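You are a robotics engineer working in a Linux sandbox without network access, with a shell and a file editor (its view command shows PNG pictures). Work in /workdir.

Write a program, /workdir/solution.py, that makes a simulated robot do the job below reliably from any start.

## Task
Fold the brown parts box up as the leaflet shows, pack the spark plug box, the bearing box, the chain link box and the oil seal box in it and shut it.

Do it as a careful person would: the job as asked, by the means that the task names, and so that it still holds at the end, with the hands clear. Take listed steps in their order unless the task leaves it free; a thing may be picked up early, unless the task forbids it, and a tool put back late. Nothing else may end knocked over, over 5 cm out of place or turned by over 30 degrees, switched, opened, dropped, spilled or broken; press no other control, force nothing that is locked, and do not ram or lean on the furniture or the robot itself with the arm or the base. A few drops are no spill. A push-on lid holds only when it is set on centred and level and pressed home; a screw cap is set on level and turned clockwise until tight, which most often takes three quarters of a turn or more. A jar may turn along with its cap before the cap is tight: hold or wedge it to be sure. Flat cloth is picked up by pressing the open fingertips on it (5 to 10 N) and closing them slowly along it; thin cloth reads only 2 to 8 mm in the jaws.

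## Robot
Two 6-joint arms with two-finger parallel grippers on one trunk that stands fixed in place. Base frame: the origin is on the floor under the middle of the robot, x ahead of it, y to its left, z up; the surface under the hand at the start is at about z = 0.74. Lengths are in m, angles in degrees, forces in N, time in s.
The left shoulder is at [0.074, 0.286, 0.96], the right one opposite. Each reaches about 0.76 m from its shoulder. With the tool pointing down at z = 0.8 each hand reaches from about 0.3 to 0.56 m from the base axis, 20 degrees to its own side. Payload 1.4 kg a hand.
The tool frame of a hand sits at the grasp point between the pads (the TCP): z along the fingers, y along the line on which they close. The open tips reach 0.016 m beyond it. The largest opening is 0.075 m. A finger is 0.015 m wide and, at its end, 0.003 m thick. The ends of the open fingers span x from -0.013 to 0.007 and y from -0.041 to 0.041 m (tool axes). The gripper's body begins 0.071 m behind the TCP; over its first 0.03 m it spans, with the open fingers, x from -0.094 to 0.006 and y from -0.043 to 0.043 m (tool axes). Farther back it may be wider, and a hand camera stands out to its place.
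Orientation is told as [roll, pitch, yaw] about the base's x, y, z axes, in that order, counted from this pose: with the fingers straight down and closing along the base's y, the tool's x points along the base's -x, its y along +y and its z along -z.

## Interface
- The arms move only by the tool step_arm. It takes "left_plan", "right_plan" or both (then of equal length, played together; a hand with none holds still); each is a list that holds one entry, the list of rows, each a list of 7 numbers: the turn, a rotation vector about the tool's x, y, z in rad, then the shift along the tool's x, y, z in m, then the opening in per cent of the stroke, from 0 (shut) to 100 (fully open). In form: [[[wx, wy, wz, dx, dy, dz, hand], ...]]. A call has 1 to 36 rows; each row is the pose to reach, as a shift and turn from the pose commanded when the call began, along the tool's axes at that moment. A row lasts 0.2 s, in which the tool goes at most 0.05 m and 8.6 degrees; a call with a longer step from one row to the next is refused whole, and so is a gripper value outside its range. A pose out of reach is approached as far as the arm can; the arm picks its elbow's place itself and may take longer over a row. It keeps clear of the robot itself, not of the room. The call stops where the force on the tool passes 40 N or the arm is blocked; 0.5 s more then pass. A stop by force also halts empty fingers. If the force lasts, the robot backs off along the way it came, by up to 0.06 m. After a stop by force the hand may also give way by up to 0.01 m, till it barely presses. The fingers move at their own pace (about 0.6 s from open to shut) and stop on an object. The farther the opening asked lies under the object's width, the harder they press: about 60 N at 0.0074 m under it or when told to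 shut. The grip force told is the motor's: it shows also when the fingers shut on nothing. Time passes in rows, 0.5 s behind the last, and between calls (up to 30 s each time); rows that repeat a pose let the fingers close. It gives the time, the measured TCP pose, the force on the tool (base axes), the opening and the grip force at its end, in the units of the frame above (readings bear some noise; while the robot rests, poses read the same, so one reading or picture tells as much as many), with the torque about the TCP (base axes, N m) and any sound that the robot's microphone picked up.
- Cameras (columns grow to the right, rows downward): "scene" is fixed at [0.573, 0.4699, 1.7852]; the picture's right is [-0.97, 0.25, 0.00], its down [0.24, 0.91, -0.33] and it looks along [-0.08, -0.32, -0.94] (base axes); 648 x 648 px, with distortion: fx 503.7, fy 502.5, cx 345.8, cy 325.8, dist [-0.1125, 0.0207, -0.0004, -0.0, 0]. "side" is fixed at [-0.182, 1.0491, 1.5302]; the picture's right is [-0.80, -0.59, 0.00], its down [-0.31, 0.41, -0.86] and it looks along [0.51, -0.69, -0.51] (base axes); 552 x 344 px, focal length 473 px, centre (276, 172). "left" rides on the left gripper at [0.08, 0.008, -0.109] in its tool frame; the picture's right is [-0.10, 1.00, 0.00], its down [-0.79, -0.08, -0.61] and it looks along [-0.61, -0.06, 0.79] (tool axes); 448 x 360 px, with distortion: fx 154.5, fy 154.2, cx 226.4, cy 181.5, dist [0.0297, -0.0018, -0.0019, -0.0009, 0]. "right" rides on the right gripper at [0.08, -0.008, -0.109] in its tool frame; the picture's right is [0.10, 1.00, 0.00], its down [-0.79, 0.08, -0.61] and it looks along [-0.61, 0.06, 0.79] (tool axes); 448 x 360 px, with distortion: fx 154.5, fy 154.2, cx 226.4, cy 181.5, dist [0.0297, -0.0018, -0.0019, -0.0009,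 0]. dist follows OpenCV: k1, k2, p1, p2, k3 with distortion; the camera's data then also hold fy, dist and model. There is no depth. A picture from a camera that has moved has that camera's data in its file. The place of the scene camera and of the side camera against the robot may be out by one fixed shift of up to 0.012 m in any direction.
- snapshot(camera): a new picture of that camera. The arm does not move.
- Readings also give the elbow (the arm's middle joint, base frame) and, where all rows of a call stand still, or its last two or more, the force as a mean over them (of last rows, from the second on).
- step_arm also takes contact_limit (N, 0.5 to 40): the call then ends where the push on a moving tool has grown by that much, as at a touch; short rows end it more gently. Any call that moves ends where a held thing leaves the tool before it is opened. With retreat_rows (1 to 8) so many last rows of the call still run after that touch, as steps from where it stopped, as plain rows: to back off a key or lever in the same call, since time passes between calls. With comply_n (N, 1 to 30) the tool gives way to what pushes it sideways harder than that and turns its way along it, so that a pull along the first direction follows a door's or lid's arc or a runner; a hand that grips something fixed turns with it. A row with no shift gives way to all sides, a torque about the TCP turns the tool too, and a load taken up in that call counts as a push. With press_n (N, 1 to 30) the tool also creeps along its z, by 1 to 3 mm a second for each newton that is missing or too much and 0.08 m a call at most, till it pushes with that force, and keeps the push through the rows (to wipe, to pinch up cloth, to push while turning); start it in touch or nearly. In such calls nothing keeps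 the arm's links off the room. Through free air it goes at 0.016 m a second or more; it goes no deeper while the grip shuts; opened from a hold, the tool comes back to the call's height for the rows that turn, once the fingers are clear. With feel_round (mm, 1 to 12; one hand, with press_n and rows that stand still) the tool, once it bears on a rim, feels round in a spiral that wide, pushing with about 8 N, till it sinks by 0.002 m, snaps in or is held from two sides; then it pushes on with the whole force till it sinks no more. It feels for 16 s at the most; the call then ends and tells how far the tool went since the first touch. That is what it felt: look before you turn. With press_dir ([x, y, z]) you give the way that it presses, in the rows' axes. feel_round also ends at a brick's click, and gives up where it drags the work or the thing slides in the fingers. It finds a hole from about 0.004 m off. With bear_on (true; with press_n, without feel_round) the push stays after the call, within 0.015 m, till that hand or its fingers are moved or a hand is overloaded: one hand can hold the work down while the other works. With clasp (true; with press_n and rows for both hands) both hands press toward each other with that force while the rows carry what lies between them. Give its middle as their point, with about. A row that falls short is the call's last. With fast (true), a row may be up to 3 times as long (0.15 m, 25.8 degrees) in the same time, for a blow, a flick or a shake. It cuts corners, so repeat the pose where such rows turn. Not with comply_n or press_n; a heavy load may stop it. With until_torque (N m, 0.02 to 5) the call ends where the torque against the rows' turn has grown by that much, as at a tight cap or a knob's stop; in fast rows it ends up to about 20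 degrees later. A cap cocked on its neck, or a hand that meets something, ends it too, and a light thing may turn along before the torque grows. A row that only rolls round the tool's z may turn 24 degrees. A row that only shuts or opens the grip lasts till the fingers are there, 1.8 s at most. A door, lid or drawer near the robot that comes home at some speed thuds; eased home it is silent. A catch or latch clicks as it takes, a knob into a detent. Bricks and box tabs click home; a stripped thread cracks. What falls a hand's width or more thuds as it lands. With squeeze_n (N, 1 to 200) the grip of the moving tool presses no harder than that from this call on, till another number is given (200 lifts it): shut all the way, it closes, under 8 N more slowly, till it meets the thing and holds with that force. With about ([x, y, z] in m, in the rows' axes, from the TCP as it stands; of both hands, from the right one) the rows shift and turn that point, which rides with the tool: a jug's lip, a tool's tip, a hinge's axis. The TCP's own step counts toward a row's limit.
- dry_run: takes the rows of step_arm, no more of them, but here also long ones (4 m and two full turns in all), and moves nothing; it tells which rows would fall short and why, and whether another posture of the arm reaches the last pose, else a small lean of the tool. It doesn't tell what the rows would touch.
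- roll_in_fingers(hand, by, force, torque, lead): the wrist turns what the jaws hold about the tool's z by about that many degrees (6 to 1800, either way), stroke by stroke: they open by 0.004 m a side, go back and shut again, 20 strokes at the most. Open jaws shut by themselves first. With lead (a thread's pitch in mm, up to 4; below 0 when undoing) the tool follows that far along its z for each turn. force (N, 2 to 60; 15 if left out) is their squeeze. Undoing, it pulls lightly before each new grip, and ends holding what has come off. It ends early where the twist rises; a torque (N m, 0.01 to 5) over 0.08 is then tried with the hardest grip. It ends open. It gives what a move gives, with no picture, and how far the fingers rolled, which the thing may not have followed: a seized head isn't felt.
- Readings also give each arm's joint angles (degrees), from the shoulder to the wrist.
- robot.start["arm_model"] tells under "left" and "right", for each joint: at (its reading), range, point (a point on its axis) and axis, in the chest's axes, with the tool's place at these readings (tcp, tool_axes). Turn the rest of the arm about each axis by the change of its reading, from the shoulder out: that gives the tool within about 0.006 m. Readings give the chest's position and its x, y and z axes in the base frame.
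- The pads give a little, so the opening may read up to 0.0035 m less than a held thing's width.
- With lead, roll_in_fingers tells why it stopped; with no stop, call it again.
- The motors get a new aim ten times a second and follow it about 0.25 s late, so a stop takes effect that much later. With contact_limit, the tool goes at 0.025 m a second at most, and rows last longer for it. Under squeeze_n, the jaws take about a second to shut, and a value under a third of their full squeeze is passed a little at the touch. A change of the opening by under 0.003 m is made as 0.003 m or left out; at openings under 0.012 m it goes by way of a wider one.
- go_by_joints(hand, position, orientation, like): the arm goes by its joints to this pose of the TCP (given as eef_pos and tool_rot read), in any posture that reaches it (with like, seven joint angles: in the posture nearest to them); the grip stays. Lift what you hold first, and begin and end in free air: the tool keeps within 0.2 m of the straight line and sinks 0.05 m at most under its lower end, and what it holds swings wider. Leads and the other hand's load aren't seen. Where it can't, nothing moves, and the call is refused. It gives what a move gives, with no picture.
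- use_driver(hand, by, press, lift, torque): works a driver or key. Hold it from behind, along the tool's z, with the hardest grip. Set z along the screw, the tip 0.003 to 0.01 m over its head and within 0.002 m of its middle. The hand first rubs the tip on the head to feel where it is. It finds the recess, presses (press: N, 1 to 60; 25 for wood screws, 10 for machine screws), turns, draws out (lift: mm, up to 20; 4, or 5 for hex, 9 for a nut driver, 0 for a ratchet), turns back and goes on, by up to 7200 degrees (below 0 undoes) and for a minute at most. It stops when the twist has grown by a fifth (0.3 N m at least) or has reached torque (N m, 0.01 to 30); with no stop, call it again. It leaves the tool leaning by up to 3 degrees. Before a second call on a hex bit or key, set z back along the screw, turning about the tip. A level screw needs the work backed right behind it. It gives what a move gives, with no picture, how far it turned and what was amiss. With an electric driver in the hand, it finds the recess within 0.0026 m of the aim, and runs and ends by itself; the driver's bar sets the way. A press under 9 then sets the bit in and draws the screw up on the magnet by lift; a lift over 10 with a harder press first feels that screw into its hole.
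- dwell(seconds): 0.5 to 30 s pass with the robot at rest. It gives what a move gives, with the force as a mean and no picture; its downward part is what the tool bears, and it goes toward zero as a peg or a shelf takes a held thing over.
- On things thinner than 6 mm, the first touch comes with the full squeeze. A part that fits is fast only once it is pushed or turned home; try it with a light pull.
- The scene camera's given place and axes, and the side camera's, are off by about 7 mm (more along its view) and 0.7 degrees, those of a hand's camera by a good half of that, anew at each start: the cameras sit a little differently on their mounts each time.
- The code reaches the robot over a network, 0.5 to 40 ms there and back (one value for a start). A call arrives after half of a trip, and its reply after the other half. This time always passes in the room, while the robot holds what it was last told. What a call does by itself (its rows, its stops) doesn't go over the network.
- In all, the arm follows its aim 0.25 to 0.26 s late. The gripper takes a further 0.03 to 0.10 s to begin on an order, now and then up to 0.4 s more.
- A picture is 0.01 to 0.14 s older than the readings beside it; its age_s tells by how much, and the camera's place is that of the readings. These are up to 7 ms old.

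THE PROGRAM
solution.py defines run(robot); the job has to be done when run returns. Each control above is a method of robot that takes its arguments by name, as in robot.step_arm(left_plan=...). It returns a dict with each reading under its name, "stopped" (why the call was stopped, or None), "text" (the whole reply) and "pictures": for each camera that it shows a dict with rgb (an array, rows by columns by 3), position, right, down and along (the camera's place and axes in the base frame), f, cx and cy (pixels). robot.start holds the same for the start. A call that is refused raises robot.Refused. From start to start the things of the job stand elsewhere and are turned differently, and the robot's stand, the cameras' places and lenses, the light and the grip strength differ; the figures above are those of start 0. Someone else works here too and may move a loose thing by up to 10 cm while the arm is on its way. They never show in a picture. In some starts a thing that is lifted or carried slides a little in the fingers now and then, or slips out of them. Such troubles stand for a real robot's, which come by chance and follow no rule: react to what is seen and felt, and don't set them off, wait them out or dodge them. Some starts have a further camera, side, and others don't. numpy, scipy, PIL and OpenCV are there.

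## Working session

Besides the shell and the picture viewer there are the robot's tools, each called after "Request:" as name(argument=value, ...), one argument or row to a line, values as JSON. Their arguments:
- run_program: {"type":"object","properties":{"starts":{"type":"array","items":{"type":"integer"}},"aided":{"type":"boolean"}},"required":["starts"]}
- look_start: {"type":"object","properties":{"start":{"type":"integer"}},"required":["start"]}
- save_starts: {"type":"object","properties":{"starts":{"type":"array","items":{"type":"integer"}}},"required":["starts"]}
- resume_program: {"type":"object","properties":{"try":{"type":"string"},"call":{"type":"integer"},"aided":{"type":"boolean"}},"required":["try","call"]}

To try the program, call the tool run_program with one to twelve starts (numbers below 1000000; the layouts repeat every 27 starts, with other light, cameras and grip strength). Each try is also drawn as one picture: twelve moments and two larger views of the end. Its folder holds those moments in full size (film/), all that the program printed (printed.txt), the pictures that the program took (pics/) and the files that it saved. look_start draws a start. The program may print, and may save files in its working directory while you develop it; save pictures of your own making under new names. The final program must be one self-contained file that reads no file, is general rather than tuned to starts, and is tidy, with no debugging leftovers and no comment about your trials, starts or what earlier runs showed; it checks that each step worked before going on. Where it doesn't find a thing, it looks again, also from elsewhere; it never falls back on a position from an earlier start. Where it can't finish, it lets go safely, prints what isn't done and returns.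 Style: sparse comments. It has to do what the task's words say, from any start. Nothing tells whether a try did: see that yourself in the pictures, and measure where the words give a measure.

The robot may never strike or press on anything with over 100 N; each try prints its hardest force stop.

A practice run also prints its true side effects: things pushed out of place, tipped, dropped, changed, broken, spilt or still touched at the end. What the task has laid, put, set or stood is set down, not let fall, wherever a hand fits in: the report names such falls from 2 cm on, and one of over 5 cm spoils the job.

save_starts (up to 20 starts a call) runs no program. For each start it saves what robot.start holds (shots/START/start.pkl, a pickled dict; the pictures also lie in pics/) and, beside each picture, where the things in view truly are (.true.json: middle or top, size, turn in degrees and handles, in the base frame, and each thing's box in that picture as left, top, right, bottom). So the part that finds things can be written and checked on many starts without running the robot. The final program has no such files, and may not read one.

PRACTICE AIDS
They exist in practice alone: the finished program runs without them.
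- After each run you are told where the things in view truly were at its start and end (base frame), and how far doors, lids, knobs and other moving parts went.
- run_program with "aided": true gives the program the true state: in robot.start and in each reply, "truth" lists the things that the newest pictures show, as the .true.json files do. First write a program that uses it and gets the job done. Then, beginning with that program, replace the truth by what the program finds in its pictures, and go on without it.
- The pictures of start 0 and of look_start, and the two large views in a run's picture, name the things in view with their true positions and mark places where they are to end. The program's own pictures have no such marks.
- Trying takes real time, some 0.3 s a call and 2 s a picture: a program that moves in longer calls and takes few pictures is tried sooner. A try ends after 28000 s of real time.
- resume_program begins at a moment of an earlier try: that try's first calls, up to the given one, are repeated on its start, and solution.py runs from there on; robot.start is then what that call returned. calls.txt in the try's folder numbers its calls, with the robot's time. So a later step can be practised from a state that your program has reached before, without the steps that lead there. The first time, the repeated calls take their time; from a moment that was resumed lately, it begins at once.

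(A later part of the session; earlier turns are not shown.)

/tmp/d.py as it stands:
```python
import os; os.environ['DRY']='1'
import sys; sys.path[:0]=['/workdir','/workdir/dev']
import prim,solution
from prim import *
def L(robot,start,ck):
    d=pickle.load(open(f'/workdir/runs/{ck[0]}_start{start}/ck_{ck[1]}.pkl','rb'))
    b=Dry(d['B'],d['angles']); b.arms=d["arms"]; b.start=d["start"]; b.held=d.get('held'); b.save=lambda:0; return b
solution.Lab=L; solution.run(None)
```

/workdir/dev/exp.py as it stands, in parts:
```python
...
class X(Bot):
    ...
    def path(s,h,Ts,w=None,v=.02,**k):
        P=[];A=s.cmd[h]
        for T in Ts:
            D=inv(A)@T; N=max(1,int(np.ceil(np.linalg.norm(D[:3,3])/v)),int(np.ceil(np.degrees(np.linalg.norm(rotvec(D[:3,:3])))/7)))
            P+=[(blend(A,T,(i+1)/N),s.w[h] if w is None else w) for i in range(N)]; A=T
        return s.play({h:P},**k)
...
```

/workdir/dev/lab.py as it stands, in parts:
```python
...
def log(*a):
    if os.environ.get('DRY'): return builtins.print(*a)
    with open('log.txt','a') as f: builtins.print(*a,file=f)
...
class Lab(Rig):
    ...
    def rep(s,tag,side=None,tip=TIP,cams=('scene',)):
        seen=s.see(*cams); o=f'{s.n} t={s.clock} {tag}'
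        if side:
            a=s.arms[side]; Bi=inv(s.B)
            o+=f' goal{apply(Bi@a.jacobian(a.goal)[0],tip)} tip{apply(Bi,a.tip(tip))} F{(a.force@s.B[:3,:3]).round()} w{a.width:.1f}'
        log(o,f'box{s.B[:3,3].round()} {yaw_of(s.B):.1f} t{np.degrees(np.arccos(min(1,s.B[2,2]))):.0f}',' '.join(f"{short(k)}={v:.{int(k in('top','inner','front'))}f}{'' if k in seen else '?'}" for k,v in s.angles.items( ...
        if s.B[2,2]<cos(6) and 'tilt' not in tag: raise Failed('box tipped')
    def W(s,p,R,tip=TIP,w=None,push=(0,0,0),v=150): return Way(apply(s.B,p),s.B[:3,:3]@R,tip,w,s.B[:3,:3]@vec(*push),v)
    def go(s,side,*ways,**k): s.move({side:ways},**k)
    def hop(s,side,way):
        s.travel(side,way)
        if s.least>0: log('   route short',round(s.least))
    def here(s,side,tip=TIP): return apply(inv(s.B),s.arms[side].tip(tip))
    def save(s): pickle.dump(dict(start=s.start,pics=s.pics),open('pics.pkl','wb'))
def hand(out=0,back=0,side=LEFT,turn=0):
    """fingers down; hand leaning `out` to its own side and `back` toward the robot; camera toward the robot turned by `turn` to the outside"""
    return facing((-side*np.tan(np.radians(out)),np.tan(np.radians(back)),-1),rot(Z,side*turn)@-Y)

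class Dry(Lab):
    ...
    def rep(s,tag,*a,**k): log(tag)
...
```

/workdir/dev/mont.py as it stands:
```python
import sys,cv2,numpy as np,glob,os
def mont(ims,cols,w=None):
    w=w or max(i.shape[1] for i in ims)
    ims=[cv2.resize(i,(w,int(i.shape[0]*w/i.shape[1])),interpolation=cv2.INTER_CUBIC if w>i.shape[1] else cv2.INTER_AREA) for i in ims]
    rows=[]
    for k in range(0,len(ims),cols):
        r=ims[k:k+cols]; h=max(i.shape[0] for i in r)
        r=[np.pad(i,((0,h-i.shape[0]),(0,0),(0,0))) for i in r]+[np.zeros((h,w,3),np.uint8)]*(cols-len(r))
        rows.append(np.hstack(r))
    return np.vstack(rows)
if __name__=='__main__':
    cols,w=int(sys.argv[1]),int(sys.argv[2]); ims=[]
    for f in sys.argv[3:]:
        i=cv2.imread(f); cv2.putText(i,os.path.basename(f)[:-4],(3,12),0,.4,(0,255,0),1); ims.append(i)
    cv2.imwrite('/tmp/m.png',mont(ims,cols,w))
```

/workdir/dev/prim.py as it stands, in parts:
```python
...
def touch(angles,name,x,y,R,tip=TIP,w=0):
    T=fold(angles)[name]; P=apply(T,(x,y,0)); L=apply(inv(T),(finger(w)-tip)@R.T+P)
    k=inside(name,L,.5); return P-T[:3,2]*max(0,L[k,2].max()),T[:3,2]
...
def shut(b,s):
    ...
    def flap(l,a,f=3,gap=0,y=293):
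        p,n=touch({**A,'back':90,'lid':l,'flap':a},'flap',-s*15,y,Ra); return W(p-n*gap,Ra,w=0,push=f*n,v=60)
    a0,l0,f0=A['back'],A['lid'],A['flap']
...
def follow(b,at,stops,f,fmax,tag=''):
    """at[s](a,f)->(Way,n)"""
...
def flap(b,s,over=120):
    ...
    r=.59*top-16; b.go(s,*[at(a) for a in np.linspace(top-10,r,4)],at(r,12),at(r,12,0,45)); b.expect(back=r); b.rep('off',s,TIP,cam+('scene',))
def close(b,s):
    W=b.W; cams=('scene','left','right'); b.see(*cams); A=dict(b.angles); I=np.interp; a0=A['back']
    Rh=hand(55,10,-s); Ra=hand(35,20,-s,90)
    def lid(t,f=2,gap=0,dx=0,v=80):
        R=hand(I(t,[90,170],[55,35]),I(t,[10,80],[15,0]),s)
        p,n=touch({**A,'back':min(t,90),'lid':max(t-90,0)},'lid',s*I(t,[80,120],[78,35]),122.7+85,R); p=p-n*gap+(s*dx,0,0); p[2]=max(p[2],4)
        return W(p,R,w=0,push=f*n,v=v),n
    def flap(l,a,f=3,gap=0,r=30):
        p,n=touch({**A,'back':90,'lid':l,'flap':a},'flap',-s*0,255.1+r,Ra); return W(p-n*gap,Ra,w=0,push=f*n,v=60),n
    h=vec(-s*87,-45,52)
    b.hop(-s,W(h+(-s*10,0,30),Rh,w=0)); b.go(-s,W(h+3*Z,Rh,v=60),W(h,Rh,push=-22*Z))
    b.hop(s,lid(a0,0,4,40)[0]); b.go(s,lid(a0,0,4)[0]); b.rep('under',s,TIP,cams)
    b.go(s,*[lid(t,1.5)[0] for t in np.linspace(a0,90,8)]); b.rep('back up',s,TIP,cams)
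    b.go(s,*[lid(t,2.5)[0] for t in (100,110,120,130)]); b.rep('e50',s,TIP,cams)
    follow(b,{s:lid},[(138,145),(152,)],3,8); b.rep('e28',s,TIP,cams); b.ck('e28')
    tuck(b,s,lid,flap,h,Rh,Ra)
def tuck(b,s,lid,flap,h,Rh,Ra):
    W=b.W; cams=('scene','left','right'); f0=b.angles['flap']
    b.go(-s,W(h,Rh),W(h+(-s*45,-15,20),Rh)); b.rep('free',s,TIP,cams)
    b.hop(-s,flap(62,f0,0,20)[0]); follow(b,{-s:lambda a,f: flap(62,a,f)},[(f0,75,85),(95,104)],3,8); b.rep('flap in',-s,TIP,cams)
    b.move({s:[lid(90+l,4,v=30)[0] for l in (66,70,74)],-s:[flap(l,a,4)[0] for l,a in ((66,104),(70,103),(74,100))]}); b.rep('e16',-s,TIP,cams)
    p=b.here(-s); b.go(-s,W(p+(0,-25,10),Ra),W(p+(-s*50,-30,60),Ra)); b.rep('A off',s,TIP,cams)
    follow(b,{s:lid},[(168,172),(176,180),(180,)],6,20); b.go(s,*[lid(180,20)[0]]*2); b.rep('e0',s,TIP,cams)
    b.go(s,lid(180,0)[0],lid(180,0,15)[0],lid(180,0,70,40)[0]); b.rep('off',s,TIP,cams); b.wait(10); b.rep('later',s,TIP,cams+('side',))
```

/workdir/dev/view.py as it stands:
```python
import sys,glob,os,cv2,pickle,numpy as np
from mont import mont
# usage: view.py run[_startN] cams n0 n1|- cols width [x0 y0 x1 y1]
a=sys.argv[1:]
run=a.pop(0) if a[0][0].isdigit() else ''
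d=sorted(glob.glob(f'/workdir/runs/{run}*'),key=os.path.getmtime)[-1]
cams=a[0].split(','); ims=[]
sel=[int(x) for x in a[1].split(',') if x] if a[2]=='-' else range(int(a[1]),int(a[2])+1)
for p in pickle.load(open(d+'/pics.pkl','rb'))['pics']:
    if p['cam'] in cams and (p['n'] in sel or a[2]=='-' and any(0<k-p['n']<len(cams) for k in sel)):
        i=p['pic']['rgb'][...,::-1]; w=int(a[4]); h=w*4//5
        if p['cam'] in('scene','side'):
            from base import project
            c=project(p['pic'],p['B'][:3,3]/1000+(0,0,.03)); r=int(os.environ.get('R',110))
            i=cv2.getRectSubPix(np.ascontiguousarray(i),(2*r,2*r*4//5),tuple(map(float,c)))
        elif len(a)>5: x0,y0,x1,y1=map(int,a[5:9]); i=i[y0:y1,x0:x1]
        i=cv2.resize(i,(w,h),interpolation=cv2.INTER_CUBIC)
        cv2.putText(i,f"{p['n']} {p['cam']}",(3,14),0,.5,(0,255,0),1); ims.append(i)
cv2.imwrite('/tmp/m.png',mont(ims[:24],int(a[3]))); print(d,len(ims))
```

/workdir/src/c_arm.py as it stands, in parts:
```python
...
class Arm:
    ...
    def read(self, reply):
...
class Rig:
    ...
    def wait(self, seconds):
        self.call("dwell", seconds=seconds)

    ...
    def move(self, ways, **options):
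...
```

Request:
resume_program(
  try="054_start0",
  call=305,
  aided=true,
)

```text
start 0: the program ran to its end; ended at 487 s after 65 calls; force stops 0; side effects: none; picture: runs/055_start0/film.png
truly, at the start (base frame, m): brown parts box middle [0.434, 0.036, 0.741], turned -108.0 degrees; spark plug box middle [0.468, -0.346, 0.76], turned 53.0 degrees; brown parts box inside top [0.436, 0.035, 0.743], turned -108.0 degrees; bearing box middle [0.519, -0.279, 0.758], turned 53.0 degrees; chain link box middle [0.375, -0.276, 0.758], turned 53.0 degrees; oil seal box middle [0.427, -0.209, 0.757], turned 53.0 degrees; brown parts box inner wall middle [0.287, 0.083, 0.741], turned to -0.0 degrees (shut 90.0, open 0.0); brown parts box wall top middle [0.314, 0.074, 0.741], turned to -0.0 degrees (shut 90.0, open 0.0); brown parts box front wall middle [0.341, 0.066, 0.741], turned to -0.0 degrees (shut 90.0, open 0.0); brown parts box right front ear middle [0.304, -0.051, 0.741], turned to -0.0 degrees (shut 90.0, open 0.0); brown parts box right side middle [0.397, -0.08, 0.741], turned to 0.0 degrees (shut 90.0, open 0.0); brown parts box left front ear middle [0.378, 0.182, 0.741], turned to -0.0 degrees (shut 90.0, open 0.0); order board middle [0.449, -0.276, 0.744], turned 53.0 degrees; brown parts box left side middle [0.471, 0.152, 0.741], turned to 0.0 degrees (shut 90.0, open 0.0); brown parts box back wall middle [0.527, 0.006, 0.741], turned to -0.0 degrees (shut 90.0, open 0.0); brown parts box right back ear middle [0.489, -0.11, 0.741], turned to 0.0 degrees (shut 90.0, open 0.0)
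truly, at the end (base frame, m): brown parts box middle [0.386, 0.066, 0.741], turned -90.0 degrees; spark plug box middle [0.353, 0.102, 0.754], turned -180.0 degrees; brown parts box inside top [0.388, 0.066, 0.743], turned -90.0 degrees; bearing box middle [0.407, 0.118, 0.752], turned -179.0 degrees; oil seal box middle [0.362, 0.02, 0.751], turned 179.0 degrees; brown parts box lid flap middle [0.329, 0.067, 0.813], turned to 90.5 degrees (shut 90.0, open 0.0); brown parts box right lid wing middle [0.389, -0.025, 0.795], turned to 93.0 degrees (shut 90.0, open 0.0); brown parts box wall top middle [0.318, 0.067, 0.792], turned to 92.1 degrees (shut 90.0, open 0.0); brown parts box right side middle [0.385, -0.03, 0.767], turned to 89.5 degrees (shut 90.0, open 0.0); brown parts box front wall middle [0.314, 0.067, 0.767], turned to 89.4 degrees (shut 90.0, open 0.0); brown parts box inner wall middle [0.321, 0.067, 0.767], turned to 87.1 degrees (shut 90.0, open 0.0); brown parts box lid middle [0.398, 0.066, 0.813], turned to 76.5 degrees (shut 90.0, open 0.0); brown parts box right front ear middle [0.317, -0.001, 0.767], turned to 89.6 degrees (shut 90.0, open 0.0); brown parts box left lid wing middle [0.39, 0.157, 0.795], turned to 92.9 degrees (shut 90.0, open 0.0); brown parts box left side middle [0.387, 0.162, 0.767], turned to 91.5 degrees (shut 90.0, open 0.0); brown parts box back wall middle [0.46, 0.066, 0.767], turned to 85.8 degrees (shut 90.0, open 0.0)
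truly, parts that move: brown parts box inner wall turns from 90 (shut) to 0 (open) degrees: -0 at the start, -0 to 99.1 on the way, 87.1 at the end; brown parts box wall top turns from 90 (shut) to 0 (open) degrees: -0 at the start, -0 to 92.1 on the way, 92.1 at the end; brown parts box front wall turns from 90 (shut) to 0 (open) degrees: -0 at the start, -0 to 89.5 on the way, 89.4 at the end; brown parts box right front ear turns from 90 (shut) to 0 (open) degrees: -0 at the start, -0 to 89.6 on the way, 89.6 at the end; brown parts box right side turns from 90 (shut) to 0 (open) degrees: 0 at the start, 0 to 90.3 on the way, 89.5 at the end; brown parts box left front ear turns from 90 (shut) to 0 (open) degrees: -0 at the start, -0 to 89.6 on the way, 89.6 at the end; brown parts box left side turns from 90 (shut) to 0 (open) degrees: 0 at the start, 0 to 91.5 on the way, 91.5 at the end; brown parts box back wall turns from 90 (shut) to 0 (open) degrees: -0 at the start, -0 to 90.5 on the way, 85.8 at the end
```

```bash
cd /workdir && dev/l2 | sed -E 's/ (Rs|Ls|Rbe|Lbe)=[-0-9?]+//g'
```

```text
== 055_start0
313 shifted goal[ 97.1 1.7 101.5] tip[96.2 3.9 99.9] F[-1 0 -2] w36.4 box[389 41 740] -90.5 t0 back=14 Rw=94 Lw=93? flap=64?
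CHECKPOINT far call 313
323 under goal[ 78.5 209.1 11.5] tip[ 78.7 209 11.9] F[ 2 -14 5] w0.0 box[389 41 740] -90.4 t0 back=14 Rw=94 Lw=93? flap=64
327 back up goal[ 68 78.4 137.6] tip[ 68.5 79.7 135.7] F[-1 10 -2] w0.0 box[390 41 740] -90.0 t0 back=85? Rw=94 lid=7 Lw=93 flap=64
331 e50 goal[ 34.5 22.8 122 ] tip[ 33.3 24.6 121.5] F[-1 7 -1] w0.0 box[389 41 740] -90.5 t0 back=90? Rw=94 lid=38 Lw=93 flap=64
 145 {1: (3.3, array([ 33.5, 6.9, 105.5]))}
 152 {1: (3.1, array([34.1, 0.2, 96 ]))}
336 e28 goal[35.1 -1.2 97 ] tip[34.2 -0 96 ] F[-1 5 1] w0.0 box[389 41 740] -90.0 t0 back=90? Rw=94 lid=62 Lw=93 flap=64
CHECKPOINT e28 call 336
340 free goal[35.1 -0.6 97 ] tip[34.7 1.1 95.4] F[-0 3 0] w0.0 box[389 41 740] -91.0 t0 back=90? Rw=94 lid=62 Lw=93 flap=64
 85 {-1: (3.0, array([ -2.7, -67.4, 89.9]))}
 104 {-1: (3.9, array([ -2.2, -59.1, 85 ]))}
346 flap in goal[ -0.2 -57.4 86.7] tip[ -2.5 -59.5 85 ] F[-3 -6 1] w0.0 box[389 40 740] -91.0 t0 back=85? Rw=94 lid=69 Lw=93 flap=90
350 e16 goal[ 0.1 -66 59.7] tip[ -2.4 -65.7 59.3] F[-1 -1 4] w0.0 box[392 40 740] -91.0 t0 back=86? Rw=94 lid=76 Lw=93? flap=90
354 A off goal[ 35.7 -12 79.8] tip[35.8 -9.6 81.6] F[ 7 -0 12] w0.0 box[392 41 740] -91.0 t0 back=86? Rw=94 lid=76 Lw=93? flap=90
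 172 {1: (12.8, array([ 27.7, -11.1, 79.6]))}
 180 {1: (20.0, array([ 25.5, -14.7, 71 ]))}
 180 {1: (20.0, array([ 25.6, -15.9, 69.5]))}
361 e0 goal[ 48.4 -11.3 54.9] tip[ 38.8 -13.9 69.4] F[10 2 35] w0.0 box[390 55 740] -90.6 t0 back=86 Rw=93 lid=77 Lw=93? flap=90
365 off goal[ 86.7 -9.2 124.9] tip[ 86.6 -9 123.6] F[-0 1 -3] w0.0 box[386 66 740] -90.6 t0 back=86? Rw=93 lid=76 Lw=93 flap=90
370 later goal[ 86.7 -9.3 124.9] tip[ 86.7 -10.3 123.4] F[-0 0 -2] w0.0 box[386 66 740] -90.5 t0 back=86 Rw=93 lid=76 Lw=93 flap=90
```

```bash
cd /workdir/dev && R=80 python view.py scene,left,right,side 336,346,350,370 - 4 400
```

```text
/workdir/runs/055_start0 13
```

View /tmp/m.png

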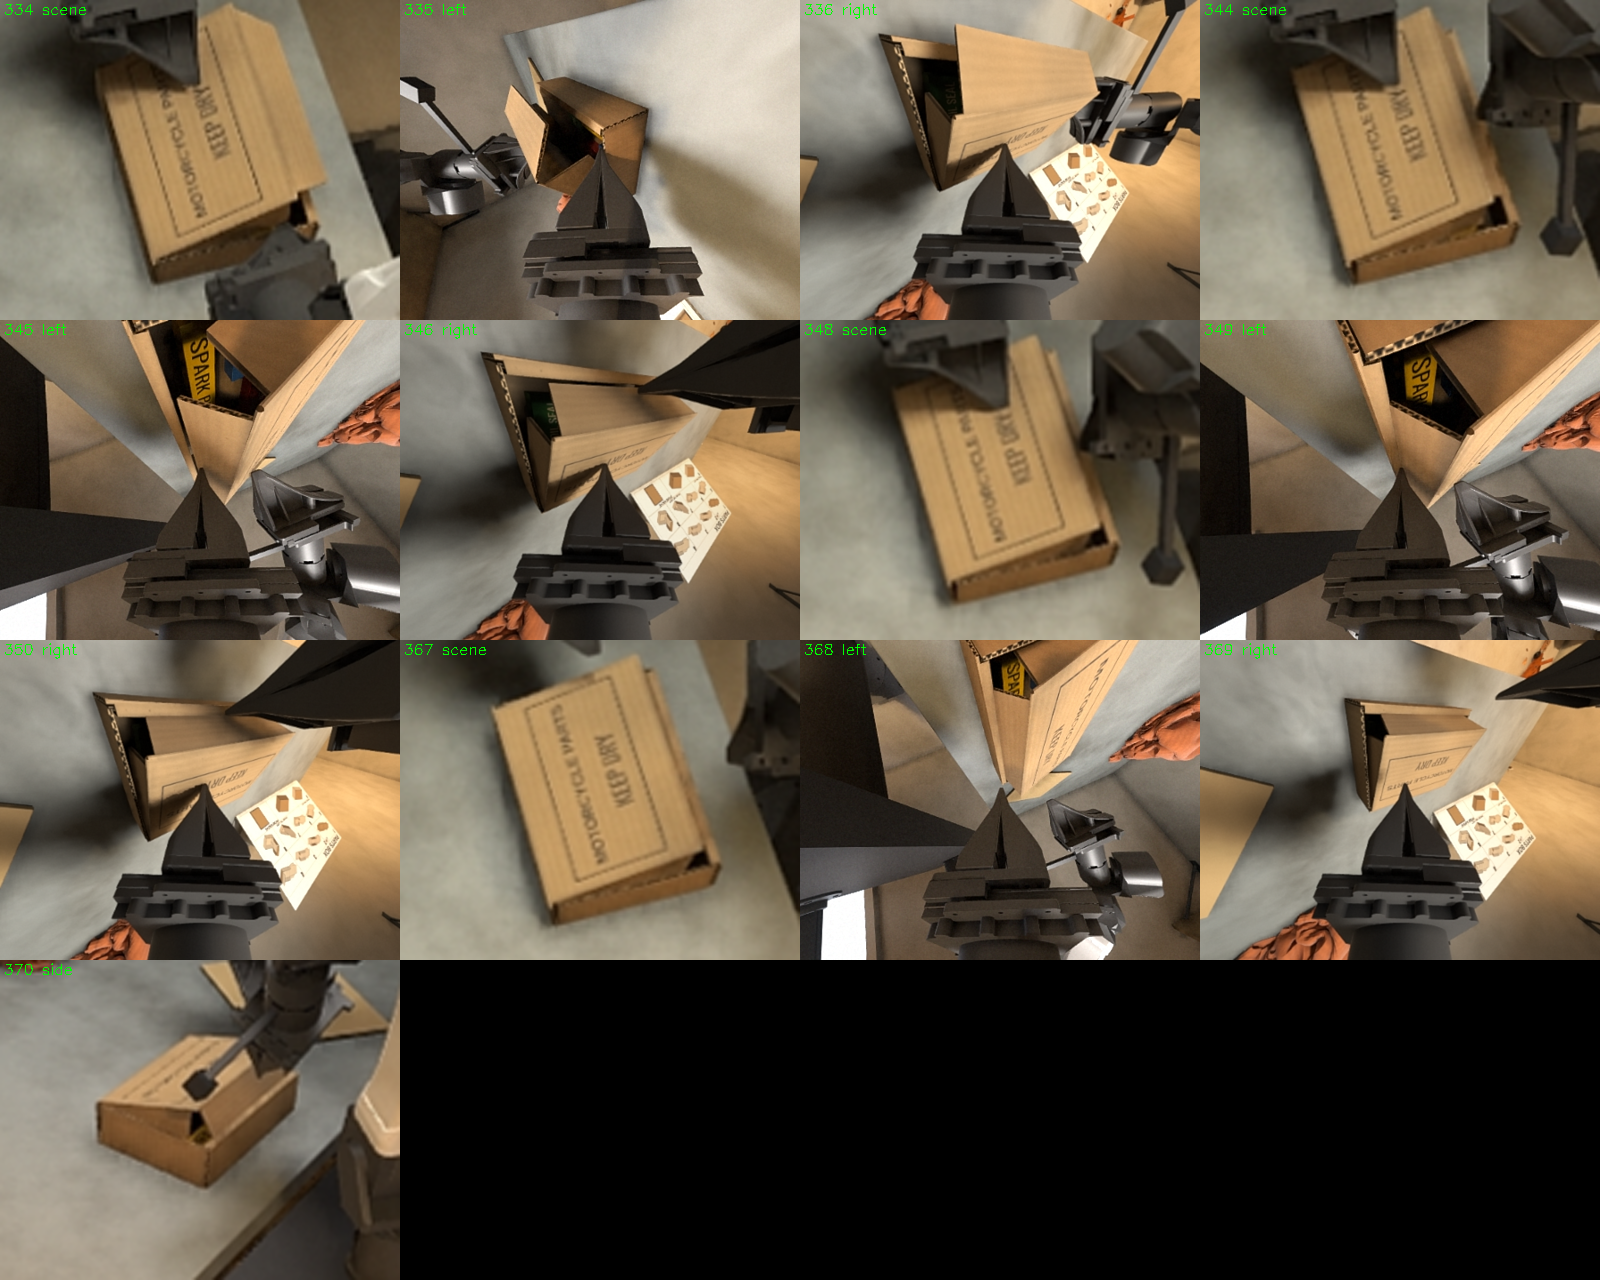

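```bash
cd /workdir && python - <<'E'
p='dev/prim.py'; s=open(p).read()
s=s.replace("def close(b,s):","def close(b,s,resume=False):")
s=s.replace("""    h=vec(-s*87,-45,52)
""","""    h=vec(-s*87,-45,52)
    if resume: return tuck(b,s,lid,flap,h,Rh,Ra)
""")
s=s.replace("{**A,'back':90,'lid':l,'flap':a}","{**A,'back':86,'lid':l+4,'flap':a}").replace("def flap(l,a,f=3,gap=0,r=30)","def flap(l,a,f=3,gap=0,r=28)")
s=s.replace("flap(62,f0,0,20)[0]); follow(b,{-s:lambda a,f: flap(62,a,f)},[(f0,75,85),(95,104)],3,8)","flap(62,f0,0,20)[0]); follow(b,{-s:lambda a,f: flap(62,a,f)},[(f0,75,85),(97,110)],4,8)")
s=s.replace("for l in (66,70,74)],-s:[flap(l,a,4)[0] for l,a in ((66,104),(70,103),(74,100))]","for l in (67,72,76)],-s:[flap(l,a,4)[0] for l,a in ((67,110),(72,108),(76,102))]")
s=s.replace("I(t,[90,170],[55,35])","I(t,[90,152,175],[55,38,15])")
open(p,'w').write(s)
E
cat > solution.py <<'E'
import sys
sys.path.insert(0,'/workdir/dev')
from prim import *
def run(robot):
    b=Lab(robot,0,('055','e28')); W=b.W
    try:
        close(b,RIGHT,True)
    except Failed as e: log(e)
    finally: b.save()
E
time python /tmp/d.py >/dev/null
```

```text
real	0m1.099s
user	0m1.226s
sys	0m0.072s
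```

Request:
resume_program(
  try="055_start0",
  call=336,
  aided=true,
)

```text
start 0: the program ran to its end; ended at 472 s after 23 calls; force stops 1, the hardest at 49 N; side effects: pk box lid is still touched; picture: runs/056_start0/film.png
truly, at the start (base frame, m): brown parts box middle [0.434, 0.036, 0.741], turned -108.0 degrees; spark plug box middle [0.468, -0.346, 0.76], turned 53.0 degrees; brown parts box inside top [0.436, 0.035, 0.743], turned -108.0 degrees; bearing box middle [0.519, -0.279, 0.758], turned 53.0 degrees; chain link box middle [0.375, -0.276, 0.758], turned 53.0 degrees; oil seal box middle [0.427, -0.209, 0.757], turned 53.0 degrees; brown parts box inner wall middle [0.287, 0.083, 0.741], turned to -0.0 degrees (shut 90.0, open 0.0); brown parts box wall top middle [0.314, 0.074, 0.741], turned to -0.0 degrees (shut 90.0, open 0.0); brown parts box front wall middle [0.341, 0.066, 0.741], turned to -0.0 degrees (shut 90.0, open 0.0); brown parts box right front ear middle [0.304, -0.051, 0.741], turned to -0.0 degrees (shut 90.0, open 0.0); brown parts box right side middle [0.397, -0.08, 0.741], turned to 0.0 degrees (shut 90.0, open 0.0); brown parts box left front ear middle [0.378, 0.182, 0.741], turned to -0.0 degrees (shut 90.0, open 0.0); order board middle [0.449, -0.276, 0.744], turned 53.0 degrees; brown parts box left side middle [0.471, 0.152, 0.741], turned to 0.0 degrees (shut 90.0, open 0.0); brown parts box back wall middle [0.527, 0.006, 0.741], turned to -0.0 degrees (shut 90.0, open 0.0); brown parts box right back ear middle [0.489, -0.11, 0.741], turned to 0.0 degrees (shut 90.0, open 0.0)
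truly, at the end (base frame, m): brown parts box middle [0.405, 0.041, 0.741], turned -93.0 degrees; spark plug box middle [0.373, 0.077, 0.754], turned 178.0 degrees; brown parts box inside top [0.406, 0.041, 0.743], turned -93.0 degrees; bearing box middle [0.428, 0.092, 0.752], turned 178.0 degrees; chain link box middle [0.444, 0.033, 0.752], turned 176.0 degrees; oil seal box middle [0.378, -0.004, 0.751], turned 176.0 degrees; brown parts box lid middle [0.416, 0.041, 0.812], turned to 76.6 degrees (shut 90.0, open 0.0); brown parts box lid flap middle [0.347, 0.044, 0.812], turned to 90.5 degrees (shut 90.0, open 0.0); brown parts box right lid wing middle [0.403, -0.05, 0.795], turned to 93.0 degrees (shut 90.0, open 0.0); brown parts box wall top middle [0.336, 0.045, 0.792], turned to 94.1 degrees (shut 90.0, open 0.0); brown parts box right side middle [0.4, -0.055, 0.767], turned to 89.6 degrees (shut 90.0, open 0.0); brown parts box right front ear middle [0.333, -0.022, 0.767], turned to 89.6 degrees (shut 90.0, open 0.0); brown parts box inner wall middle [0.34, 0.045, 0.767], turned to 85.0 degrees (shut 90.0, open 0.0); brown parts box front wall middle [0.333, 0.045, 0.767], turned to 89.4 degrees (shut 90.0, open 0.0); brown parts box left front ear middle [0.34, 0.111, 0.766], turned to 89.6 degrees (shut 90.0, open 0.0); brown parts box right back ear middle [0.47, -0.03, 0.767], turned to 89.3 degrees (shut 90.0, open 0.0)
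truly, parts that move: brown parts box inner wall turns from 90 (shut) to 0 (open) degrees: -0 at the start, -0 to 99.1 on the way, 85 at the end; brown parts box wall top turns from 90 (shut) to 0 (open) degrees: -0 at the start, -0 to 94.1 on the way, 94.1 at the end; brown parts box front wall turns from 90 (shut) to 0 (open) degrees: -0 at the start, -0 to 90.2 on the way, 89.4 at the end; brown parts box right front ear turns from 90 (shut) to 0 (open) degrees: -0 at the start, -0 to 89.7 on the way, 89.6 at the end; brown parts box right side turns from 90 (shut) to 0 (open) degrees: 0 at the start, 0 to 90.3 on the way, 89.6 at the end; brown parts box left front ear turns from 90 (shut) to 0 (open) degrees: -0 at the start, -0 to 89.7 on the way, 89.6 at the end; brown parts box left side turns from 90 (shut) to 0 (open) degrees: 0 at the start, 0 to 91.5 on the way, 91.5 at the end; brown parts box back wall turns from 90 (shut) to 0 (open) degrees: -0 at the start, -0 to 90.5 on the way, 90.5 at the end
```

```bash
cd /workdir && dev/l2 | sed -E 's/ (Rs|Ls|Rbe|Lbe)=[-0-9?]+//g'
```

```text
== 056_start0
343 free goal[35.1 -0.6 97 ] tip[34.7 1.1 95.4] F[-0 2 0] w0.0 box[389 41 740] -91.0 t0 back=90? Rw=94 lid=62 Lw=93 flap=64
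 85 {-1: (3.2, array([ -3.1, -61.5, 91.7]))}
 110 {-1: (3.8, array([ -2.6, -51.4, 85.9]))}
349 flap in goal[ -0.2 -56.6 87.5] tip[ -2.8 -58.1 85.9] F[-3 -7 3] w0.0 box[396 39 740] -92.0 t0 back=85? Rw=94 lid=71 Lw=93 flap=90
353 e16 goal[ 0.7 -67.5 56.7] tip[ -0.7 -65.6 58.1] F[-4 -6 10] w0.0 box[405 39 740] -93.0 t0 back=86? Rw=93 lid=76 Lw=93 flap=92
357 A off goal[ 34.9 -18.7 76.6] tip[ 34 -17.2 82.6] F[ 9 -0 14] w0.0 box[405 39 740] -93.0 t0 back=86? Rw=93 lid=76 Lw=93? flap=90
 172 {1: (15.5, array([ 34.2, -17.7, 80.1]))}
 # 359 ['stops so far: 1, the hardest at 49 N', 'stopped in row 3 (right hand): the force on the tool passed its limit at 49 N (the readings are from after the stop); the commanded pose is now the measured one'] [array([
the arm stopped: stopped in row 3 (right hand): the force on the tool passed its limit at 49 N (the readings are from after the stop); the commanded pose is now the measured one
```

```bash
cd /workdir && cat > solution.py <<'E'
import sys
sys.path.insert(0,'/workdir/dev')
from prim import *
def run(robot):
    b=Lab(robot,0,('054','wingL')); W=b.W; s=RIGHT; k='flap'
    try:
        Ra=hand(28,22,-s); R=hand(42,8,s)
        def press(gap=0,N=0,v=80): return W((0,165,3+gap),Ra,w=0,push=-N*Z,v=v)
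        def at(a,f=3,gap=0):
            p,n=touch({k:a},k,50,292,R); return W(p-n*gap,R,w=0,push=f*n,v=70),n
        b.hop(s,at(62,0,15)[0]); b.hop(-s,press(30)); b.go(-s,press(5),press(0,20))
        for st in [(64,75,85),(95,),(105,),(115,)]:
            b.go(s,*[at(a,5)[0] for a in st]); b.rep(f'flap{st[-1]}',s,TIP,('right',))
        b.go(s,at(100,2)[0],at(80,0)[0],at(60,0,10)[0]); b.rep('off',s,TIP,('right',))
    except Failed as e: log(e)
    finally: b.save()
E
time python /tmp/d.py
```

```text
flap85
flap95
flap105
flap115
off
real	0m1.227s
user	0m1.398s
sys	0m0.028s
```

Request:
resume_program(
  try="054_start0",
  call=298,
  aided=true,
)

```text
start 0: the program ran to its end; ended at 426 s after 13 calls; force stops 0; side effects: pk box lid is still touched; picture: runs/057_start0/film.png
truly, at the start (base frame, m): brown parts box middle [0.434, 0.036, 0.741], turned -108.0 degrees; spark plug box middle [0.468, -0.346, 0.76], turned 53.0 degrees; brown parts box inside top [0.436, 0.035, 0.743], turned -108.0 degrees; bearing box middle [0.519, -0.279, 0.758], turned 53.0 degrees; chain link box middle [0.375, -0.276, 0.758], turned 53.0 degrees; oil seal box middle [0.427, -0.209, 0.757], turned 53.0 degrees; brown parts box inner wall middle [0.287, 0.083, 0.741], turned to -0.0 degrees (shut 90.0, open 0.0); brown parts box wall top middle [0.314, 0.074, 0.741], turned to -0.0 degrees (shut 90.0, open 0.0); brown parts box front wall middle [0.341, 0.066, 0.741], turned to -0.0 degrees (shut 90.0, open 0.0); brown parts box right front ear middle [0.304, -0.051, 0.741], turned to -0.0 degrees (shut 90.0, open 0.0); brown parts box right side middle [0.397, -0.08, 0.741], turned to 0.0 degrees (shut 90.0, open 0.0); brown parts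 box left front ear middle [0.378, 0.182, 0.741], turned to -0.0 degrees (shut 90.0, open 0.0); order board middle [0.449, -0.276, 0.744], turned 53.0 degrees; brown parts box left side middle [0.471, 0.152, 0.741], turned to 0.0 degrees (shut 90.0, open 0.0); brown parts box back wall middle [0.527, 0.006, 0.741], turned to -0.0 degrees (shut 90.0, open 0.0); brown parts box right back ear middle [0.489, -0.11, 0.741], turned to 0.0 degrees (shut 90.0, open 0.0)
truly, at the end (base frame, m): brown parts box middle [0.326, 0.032, 0.741], turned -98.0 degrees; spark plug box middle [0.298, 0.071, 0.754], turned 173.0 degrees; brown parts box inside top [0.328, 0.032, 0.743], turned -98.0 degrees; bearing box middle [0.354, 0.081, 0.752], turned 173.0 degrees; chain link box middle [0.364, 0.021, 0.752], turned 171.0 degrees; oil seal box middle [0.296, -0.014, 0.751], turned 169.0 degrees; brown parts box lid middle [0.513, 0.007, 0.741], turned to 0.0 degrees (shut 90.0, open 0.0); brown parts box back wall middle [0.422, 0.019, 0.741], turned to -0.0 degrees (shut 90.0, open 0.0); brown parts box lid flap middle [0.588, -0.003, 0.761], turned to 64.4 degrees (shut 90.0, open 0.0); brown parts box left lid wing middle [0.529, 0.096, 0.761], turned to 93.3 degrees (shut 90.0, open 0.0); brown parts box right lid wing middle [0.504, -0.084, 0.761], turned to 93.8 degrees (shut 90.0, open 0.0); brown parts box left back ear middle [0.403, 0.09, 0.767], turned to 89.4 degrees (shut 90.0, open 0.0); brown parts box right back ear middle [0.385, -0.044, 0.767], turned to 88.7 degrees (shut 90.0, open 0.0); brown parts box left side middle [0.339, 0.127, 0.767], turned to 90.4 degrees (shut 90.0, open 0.0); brown parts box right side middle [0.313, -0.063, 0.767], turned to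 90.3 degrees (shut 90.0, open 0.0); brown parts box inner wall middle [0.262, 0.041, 0.769], turned to 99.1 degrees (shut 90.0, open 0.0)
truly, parts that move: brown parts box inner wall turns from 90 (shut) to 0 (open) degrees: -0 at the start, -0 to 99.1 on the way, 99.1 at the end; brown parts box wall top turns from 90 (shut) to 0 (open) degrees: -0 at the start, -0 to 80 on the way, 80 at the end; brown parts box front wall turns from 90 (shut) to 0 (open) degrees: -0 at the start, -0 to -0 on the way, -0 at the end; brown parts box right front ear turns from 90 (shut) to 0 (open) degrees: -0 at the start, -0 to -0 on the way, -0 at the end; brown parts box right side turns from 90 (shut) to 0 (open) degrees: 0 at the start, 0 to 90.3 on the way, 90.3 at the end; brown parts box left front ear turns from 90 (shut) to 0 (open) degrees: -0 at the start, -0 to -0 on the way, -0 at the end; brown parts box left side turns from 90 (shut) to 0 (open) degrees: 0 at the start, 0 to 90.4 on the way, 90.4 at the end; brown parts box back wall turns from 90 (shut) to 0 (open) degrees: -0 at the start, -0 to 11.7 on the way, -0 at the end
```

```bash
cd /workdir && dev/l2 | sed -E 's/ (Rs|Ls|Rbe|Lbe)=[-0-9?]+//g'
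```

```text
== 057_start0
303 flap85 goal[ 50 268.5 37.4] tip[ 50 263.2 34.6] F[-4 13 -3] w0.0 box[326 32 740] -97.8 t0 Rw=94 Lw=93 flap=90
305 flap95 goal[ 50 260.2 39 ] tip[ 49.1 257 34.7] F[-3 12 -3] w0.0 box[326 32 740] -97.8 t0 Rw=94 Lw=93 flap=98
307 flap105 goal[ 50 252.9 39.1] tip[ 50.1 252 35.9] F[-2 11 -3] w0.0 box[326 32 740] -97.8 t0 Rw=94 Lw=93 flap=106
309 flap115 goal[ 50 246.3 38.1] tip[ 50 248.1 34.2] F[-2 12 -2] w0.0 box[326 32 740] -97.8 t0 Rw=94 Lw=93 flap=112
311 off goal[ 50 297 19.9] tip[ 49.3 298.9 20.4] F[ 2 -9 3] w0.0 box[326 32 740] -97.8 t0 Rw=94 Lw=93 flap=64
```

```bash
cd /workdir && cat >> dev/prim.py <<'E'
def tuck2(b,s):
    W=b.W; cams=('scene','left','right'); A=dict(b.angles); f0=A['flap']; Rh=hand(55,10,-s); Ra=hand(35,20,-s,90); h=vec(-s*87,-45,52)
    def lid(e,r,f,fy=0,gap=0,out=38,v=60):
        R=hand(out,0,s); p,n=touch({**A,'back':87,'lid':93-e},'lid',s*25,122.7+r,R); return W(p-n*gap,R,w=0,push=f*n+fy*Y,v=v),n
    def flap(e,a,f=3,gap=0,r=30,up=0):
        p,n=touch({**A,'back':86,'lid':94-e,'flap':a},'flap',0,255.1+r,Ra); return W(p-n*gap,Ra,w=0,push=f*n+up*Z,v=60),n
    b.go(s,*[lid(30,r,150/r,100/r)[0] for r in (75,60,50,40)],lid(30,40,5,-1)[0]); b.rep('slid',s,TIP,cams)
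    b.go(-s,W(h,Rh),W(h+(-s*45,-15,20),Rh)); b.rep('free',s,TIP,cams)
    b.hop(-s,flap(28,f0,0,20,33)[0]); b.go(-s,flap(28,f0,0,0,33)[0])
    b.move({s:[lid(30,40,5+k,-1-k*.6)[0] for k in (1,2,3,4)],-s:[flap(28,a,2+k,0,33,k*.4)[0] for k,a in enumerate((75,87,98,106))]}); b.rep('flap in',-s,TIP,cams)
    b.move({s:[lid(e,40,10,-3,v=20)[0] for e in (24,18,12)],-s:[flap(e,a,5,0,r)[0] for e,a,r in ((23,106,31),(18,105,28),(14,102,26))]}); b.rep('e14',-s,TIP,cams)
    p=b.here(-s); b.go(-s,W(p+(0,-25,5),Ra),W(p+(-s*50,-30,60),Ra)); b.rep('A off',s,TIP,cams)
    b.go(s,lid(12,40,0)[0],lid(12,50,0,gap=25,out=25)[0]); b.rep('B off',s,TIP,cams)
    b.go(s,lid(14,105,0,gap=15,out=15)[0],*[lid(e,105,f,out=15,v=30)[0] for e,f in ((14,0),(8,4),(3,8),(0,15),(0,15))]); b.rep('e0',s,TIP,cams)
    b.go(s,lid(0,105,0,out=15)[0],lid(0,105,0,gap=70,out=15)[0]); b.rep('off',s,TIP,cams); b.wait(10); b.rep('later',s,TIP,cams+('side',))
E
cat > solution.py <<'E'
import sys
sys.path.insert(0,'/workdir/dev')
from prim import *
def run(robot):
    b=Lab(robot,0,('055','e28')); W=b.W
    try:
        tuck2(b,RIGHT)
    except Failed as e: log(e)
    finally: b.save()
E
time python /tmp/d.py
```

```text
slid
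free
flap in
e14
A off
B off
e0
off
later
real	0m1.202s
user	0m1.266s
sys	0m0.080s
```

Request:
resume_program(
  try="055_start0",
  call=336,
  aided=true,
)

```text
start 0: the program ran to its end; ended at 490 s after 39 calls; force stops 0; side effects: pk box lid is still touched; picture: runs/058_start0/film.png
truly, at the start (base frame, m): brown parts box middle [0.434, 0.036, 0.741], turned -108.0 degrees; spark plug box middle [0.468, -0.346, 0.76], turned 53.0 degrees; brown parts box inside top [0.436, 0.035, 0.743], turned -108.0 degrees; bearing box middle [0.519, -0.279, 0.758], turned 53.0 degrees; chain link box middle [0.375, -0.276, 0.758], turned 53.0 degrees; oil seal box middle [0.427, -0.209, 0.757], turned 53.0 degrees; brown parts box inner wall middle [0.287, 0.083, 0.741], turned to -0.0 degrees (shut 90.0, open 0.0); brown parts box wall top middle [0.314, 0.074, 0.741], turned to -0.0 degrees (shut 90.0, open 0.0); brown parts box front wall middle [0.341, 0.066, 0.741], turned to -0.0 degrees (shut 90.0, open 0.0); brown parts box right front ear middle [0.304, -0.051, 0.741], turned to -0.0 degrees (shut 90.0, open 0.0); brown parts box right side middle [0.397, -0.08, 0.741], turned to 0.0 degrees (shut 90.0, open 0.0); brown parts box left front ear middle [0.378, 0.182, 0.741], turned to -0.0 degrees (shut 90.0, open 0.0); order board middle [0.449, -0.276, 0.744], turned 53.0 degrees; brown parts box left side middle [0.471, 0.152, 0.741], turned to 0.0 degrees (shut 90.0, open 0.0); brown parts box back wall middle [0.527, 0.006, 0.741], turned to -0.0 degrees (shut 90.0, open 0.0); brown parts box right back ear middle [0.489, -0.11, 0.741], turned to 0.0 degrees (shut 90.0, open 0.0)
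truly, at the end (base frame, m): brown parts box middle [0.324, 0.049, 0.741], turned -108.0 degrees; spark plug box middle [0.305, 0.092, 0.754], turned 162.0 degrees; brown parts box inside top [0.326, 0.048, 0.743], turned -108.0 degrees; bearing box middle [0.361, 0.092, 0.752], turned 163.0 degrees; chain link box middle [0.361, 0.031, 0.752], turned 161.0 degrees; oil seal box middle [0.287, 0.012, 0.751], turned 161.0 degrees; brown parts box lid flap middle [0.263, 0.069, 0.847], turned to 34.9 degrees (shut 90.0, open 0.0); brown parts box lid middle [0.339, 0.044, 0.822], turned to 68.4 degrees (shut 90.0, open 0.0); brown parts box wall top middle [0.259, 0.07, 0.793], turned to 80.1 degrees (shut 90.0, open 0.0); brown parts box right lid wing middle [0.301, -0.039, 0.806], turned to 93.7 degrees (shut 90.0, open 0.0); brown parts box left lid wing middle [0.356, 0.134, 0.806], turned to 93.2 degrees (shut 90.0, open 0.0); brown parts box left front ear middle [0.28, 0.133, 0.766], turned to 89.6 degrees (shut 90.0, open 0.0); brown parts box inner wall middle [0.263, 0.069, 0.769], turned to 99.0 degrees (shut 90.0, open 0.0); brown parts box front wall middle [0.256, 0.071, 0.767], turned to 89.5 degrees (shut 90.0, open 0.0); brown parts box left side middle [0.354, 0.14, 0.767], turned to 91.5 degrees (shut 90.0, open 0.0); brown parts box right side middle [0.295, -0.043, 0.767], turned to 89.5 degrees (shut 90.0, open 0.0)
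truly, parts that move: brown parts box inner wall turns from 90 (shut) to 0 (open) degrees: -0 at the start, -0 to 99.1 on the way, 99 at the end; brown parts box wall top turns from 90 (shut) to 0 (open) degrees: -0 at the start, -0 to 80.1 on the way, 80.1 at the end; brown parts box front wall turns from 90 (shut) to 0 (open) degrees: -0 at the start, -0 to 89.6 on the way, 89.5 at the end; brown parts box right front ear turns from 90 (shut) to 0 (open) degrees: -0 at the start, -0 to 89.6 on the way, 89.6 at the end; brown parts box right side turns from 90 (shut) to 0 (open) degrees: 0 at the start, 0 to 89.5 on the way, 89.5 at the end; brown parts box left front ear turns from 90 (shut) to 0 (open) degrees: -0 at the start, -0 to 89.6 on the way, 89.6 at the end; brown parts box left side turns from 90 (shut) to 0 (open) degrees: 0 at the start, 0 to 91.5 on the way, 91.5 at the end; brown parts box back wall turns from 90 (shut) to 0 (open) degrees: -0 at the start, -0 to 90.5 on the way, 90.4 at the end
```

```bash
cd /workdir && dev/l2 | sed -E 's/ (Rs|Ls|Rbe|Lbe)=[-0-9?]+//g'
```

```text
== 058_start0
340 slid goal[24.5 42.3 77.1] tip[23.6 43.2 74.7] F[ 2 -3 4] w0.0 box[389 41 740] -90.5 t0 back=90 Rw=94 lid=57 Lw=93 flap=64?
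344 free goal[24.5 44 77.1] tip[24.2 43.4 74.8] F[ 1 -4 4] w0.0 box[388 41 740] -90.8 t0 back=90 Rw=94 lid=57 Lw=93 flap=64
350 flap in goal[ 0.1 -52.8 83.3] tip[ -4.8 -54.2 81.5] F[-2 -8 1] w0.0 box[387 41 740] -91.0 t0 back=90 Rw=94 lid=56 Lw=93 flap=105
354 e14 goal[ 0 -58.2 58.7] tip[ -5.6 -60.6 55.5] F[-1 -1 2] w0.0 box[387 41 740] -91.0 t0 back=90 Rw=94 lid=69 Lw=93 flap=103
358 A off goal[24.1 40.9 64.4] tip[22.1 38.5 58.6] F[ 0 -0 5] w0.0 box[383 40 740] -91.5 t0 back=90 Rw=94 lid=80 Lw=93 flap=64
362 B off goal[23.7 32.7 90.6] tip[18.8 37 93.4] F[ 4 -6 1] w0.0 box[381 39 740] -91.8 t0 back=82 Rw=94 lid=58 Lw=93 flap=62
366 e0 goal[24.2 6.2 54.4] tip[25.2 3.4 54.1] F[ 1 1 21] w0.0 box[349 40 740] -102.7 t0 back=90 Rw=94 lid=88 Lw=93 flap=12
370 off goal[ 28.7 -2.1 124.4] tip[ 28.4 -0.2 122.4] F[-1 1 -4] w0.0 box[324 49 740] -107.8 t0 back=85? Rw=94 lid=68 Lw=93 flap=35
375 later goal[ 28.7 -2.1 124.4] tip[ 30.4 -1.2 122.1] F[-1 1 -4] w0.0 box[324 49 740] -107.8 t0 back=85? Rw=94 lid=68 Lw=93 flap=35
```

```bash
cd /workdir && python - <<'E'
p='dev/prim.py'; s=open(p).read()
i=s.index("    b.go(s,*[lid(30,r,150/r")
s=s[:i]+'''    r=62
    b.go(s,*[lid(28,k,180/k,60/k)[0] for k in (75,r)],lid(28,r,4,-1)[0]); b.rep('slid',s,TIP,cams)
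    b.go(-s,W(h,Rh),W(h+(-s*45,-15,20),Rh)); b.rep('free',s,TIP,cams); e0=180-b.angles['back']-b.angles['lid']
    b.hop(-s,flap(e0,f0,0,20,30)[0]); b.go(-s,flap(e0,f0,0,0,30)[0])
    b.move({s:[lid(28,r,4+k,-1-k*.6)[0] for k in (1,2,3,4)],-s:[flap(e0,a,2+k,0,30,k*.4)[0] for k,a in enumerate((75,87,98,106))]}); b.rep('flap in',-s,TIP,cams)
    b.move({s:[lid(e,r,f,-3,v=20)[0] for e,f in ((23,10),(17,13),(12,15),(10,15))],-s:[flap(e,a,f,0,k)[0] for e,a,k,f in ((23,106,30,5),(18,105,28,5),(15,102,25,4),(15,100,25,2))]}); b.rep('e14',-s,TIP,cams)
    p=b.here(-s); b.go(-s,W(p+(0,-22,8),Ra),W(p+(-s*10,-22,45),Ra)); b.rep('A off',s,TIP,cams)
    Rp=hand(28,15,-s,90); top=lambda z,f=0: W((-s*15,-45,54.5+z),Rp,push=-f*Z,v=60)
    b.move({-s:[top(35),top(20),top(8,5),top(0,12),top(0,15)],s:[lid(4,r,5)[0]]*5}); b.rep('e0',s,TIP,cams)
    b.move({-s:[top(0),top(15),top(70)],s:[lid(0,r,0)[0],lid(0,r,0,gap=15)[0],lid(0,r,0,gap=70)[0]]}); b.rep('off',s,TIP,cams); b.wait(20); b.rep('later',s,TIP,cams+('side',))
'''
open(p,'w').write(s)
E
python /tmp/d.py
```

```text
slid
free
flap in
e14
A off
e0
off
later
```

Request:
resume_program(
  try="055_start0",
  call=336,
  aided=true,
)

```text
start 0: the program ran to its end; ended at 498 s after 35 calls; force stops 0; side effects: pk box flap is still touched; picture: runs/059_start0/film.png
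truly, at the start (base frame, m): brown parts box middle [0.434, 0.036, 0.741], turned -108.0 degrees; spark plug box middle [0.468, -0.346, 0.76], turned 53.0 degrees; brown parts box inside top [0.436, 0.035, 0.743], turned -108.0 degrees; bearing box middle [0.519, -0.279, 0.758], turned 53.0 degrees; chain link box middle [0.375, -0.276, 0.758], turned 53.0 degrees; oil seal box middle [0.427, -0.209, 0.757], turned 53.0 degrees; brown parts box inner wall middle [0.287, 0.083, 0.741], turned to -0.0 degrees (shut 90.0, open 0.0); brown parts box wall top middle [0.314, 0.074, 0.741], turned to -0.0 degrees (shut 90.0, open 0.0); brown parts box front wall middle [0.341, 0.066, 0.741], turned to -0.0 degrees (shut 90.0, open 0.0); brown parts box right front ear middle [0.304, -0.051, 0.741], turned to -0.0 degrees (shut 90.0, open 0.0); brown parts box right side middle [0.397, -0.08, 0.741], turned to 0.0 degrees (shut 90.0, open 0.0); brown parts box left front ear middle [0.378, 0.182, 0.741], turned to -0.0 degrees (shut 90.0, open 0.0); order board middle [0.449, -0.276, 0.744], turned 53.0 degrees; brown parts box left side middle [0.471, 0.152, 0.741], turned to 0.0 degrees (shut 90.0, open 0.0); brown parts box back wall middle [0.527, 0.006, 0.741], turned to -0.0 degrees (shut 90.0, open 0.0); brown parts box right back ear middle [0.489, -0.11, 0.741], turned to 0.0 degrees (shut 90.0, open 0.0)
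truly, at the end (base frame, m): brown parts box middle [0.395, 0.045, 0.741], turned -93.0 degrees; spark plug box middle [0.363, 0.082, 0.754], turned 178.0 degrees; brown parts box inside top [0.397, 0.045, 0.743], turned -93.0 degrees; chain link box middle [0.434, 0.038, 0.752], turned 176.0 degrees; oil seal box middle [0.369, 0.0, 0.751], turned 176.0 degrees; brown parts box lid flap middle [0.337, 0.048, 0.867], turned to -6.4 degrees (shut 90.0, open 0.0); brown parts box lid middle [0.413, 0.044, 0.824], turned to 67.6 degrees (shut 90.0, open 0.0); brown parts box right lid wing middle [0.397, -0.046, 0.808], turned to 92.6 degrees (shut 90.0, open 0.0); brown parts box wall top middle [0.326, 0.048, 0.793], turned to 86.1 degrees (shut 90.0, open 0.0); brown parts box left lid wing middle [0.405, 0.136, 0.808], turned to 92.1 degrees (shut 90.0, open 0.0); brown parts box inner wall middle [0.33, 0.048, 0.768], turned to 93.0 degrees (shut 90.0, open 0.0); brown parts box front wall middle [0.323, 0.048, 0.767], turned to 89.5 degrees (shut 90.0, open 0.0); brown parts box right side middle [0.391, -0.051, 0.767], turned to 89.7 degrees (shut 90.0, open 0.0); brown parts box right back ear middle [0.46, -0.026, 0.767], turned to 89.2 degrees (shut 90.0, open 0.0); brown parts box back wall middle [0.469, 0.042, 0.767], turned to 84.2 degrees (shut 90.0, open 0.0); brown parts box right front ear middle [0.324, -0.019, 0.767], turned to 89.6 degrees (shut 90.0, open 0.0)
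truly, parts that move: brown parts box inner wall turns from 90 (shut) to 0 (open) degrees: -0 at the start, -0 to 99.1 on the way, 93 at the end; brown parts box wall top turns from 90 (shut) to 0 (open) degrees: -0 at the start, -0 to 86.2 on the way, 86.1 at the end; brown parts box front wall turns from 90 (shut) to 0 (open) degrees: -0 at the start, -0 to 89.5 on the way, 89.5 at the end; brown parts box right front ear turns from 90 (shut) to 0 (open) degrees: -0 at the start, -0 to 89.6 on the way, 89.6 at the end; brown parts box right side turns from 90 (shut) to 0 (open) degrees: 0 at the start, 0 to 89.7 on the way, 89.7 at the end; brown parts box left front ear turns from 90 (shut) to 0 (open) degrees: -0 at the start, -0 to 89.6 on the way, 89.6 at the end; brown parts box left side turns from 90 (shut) to 0 (open) degrees: 0 at the start, 0 to 91.5 on the way, 91.5 at the end; brown parts box back wall turns from 90 (shut) to 0 (open) degrees: -0 at the start, -0 to 90.5 on the way, 84.2 at the end
```

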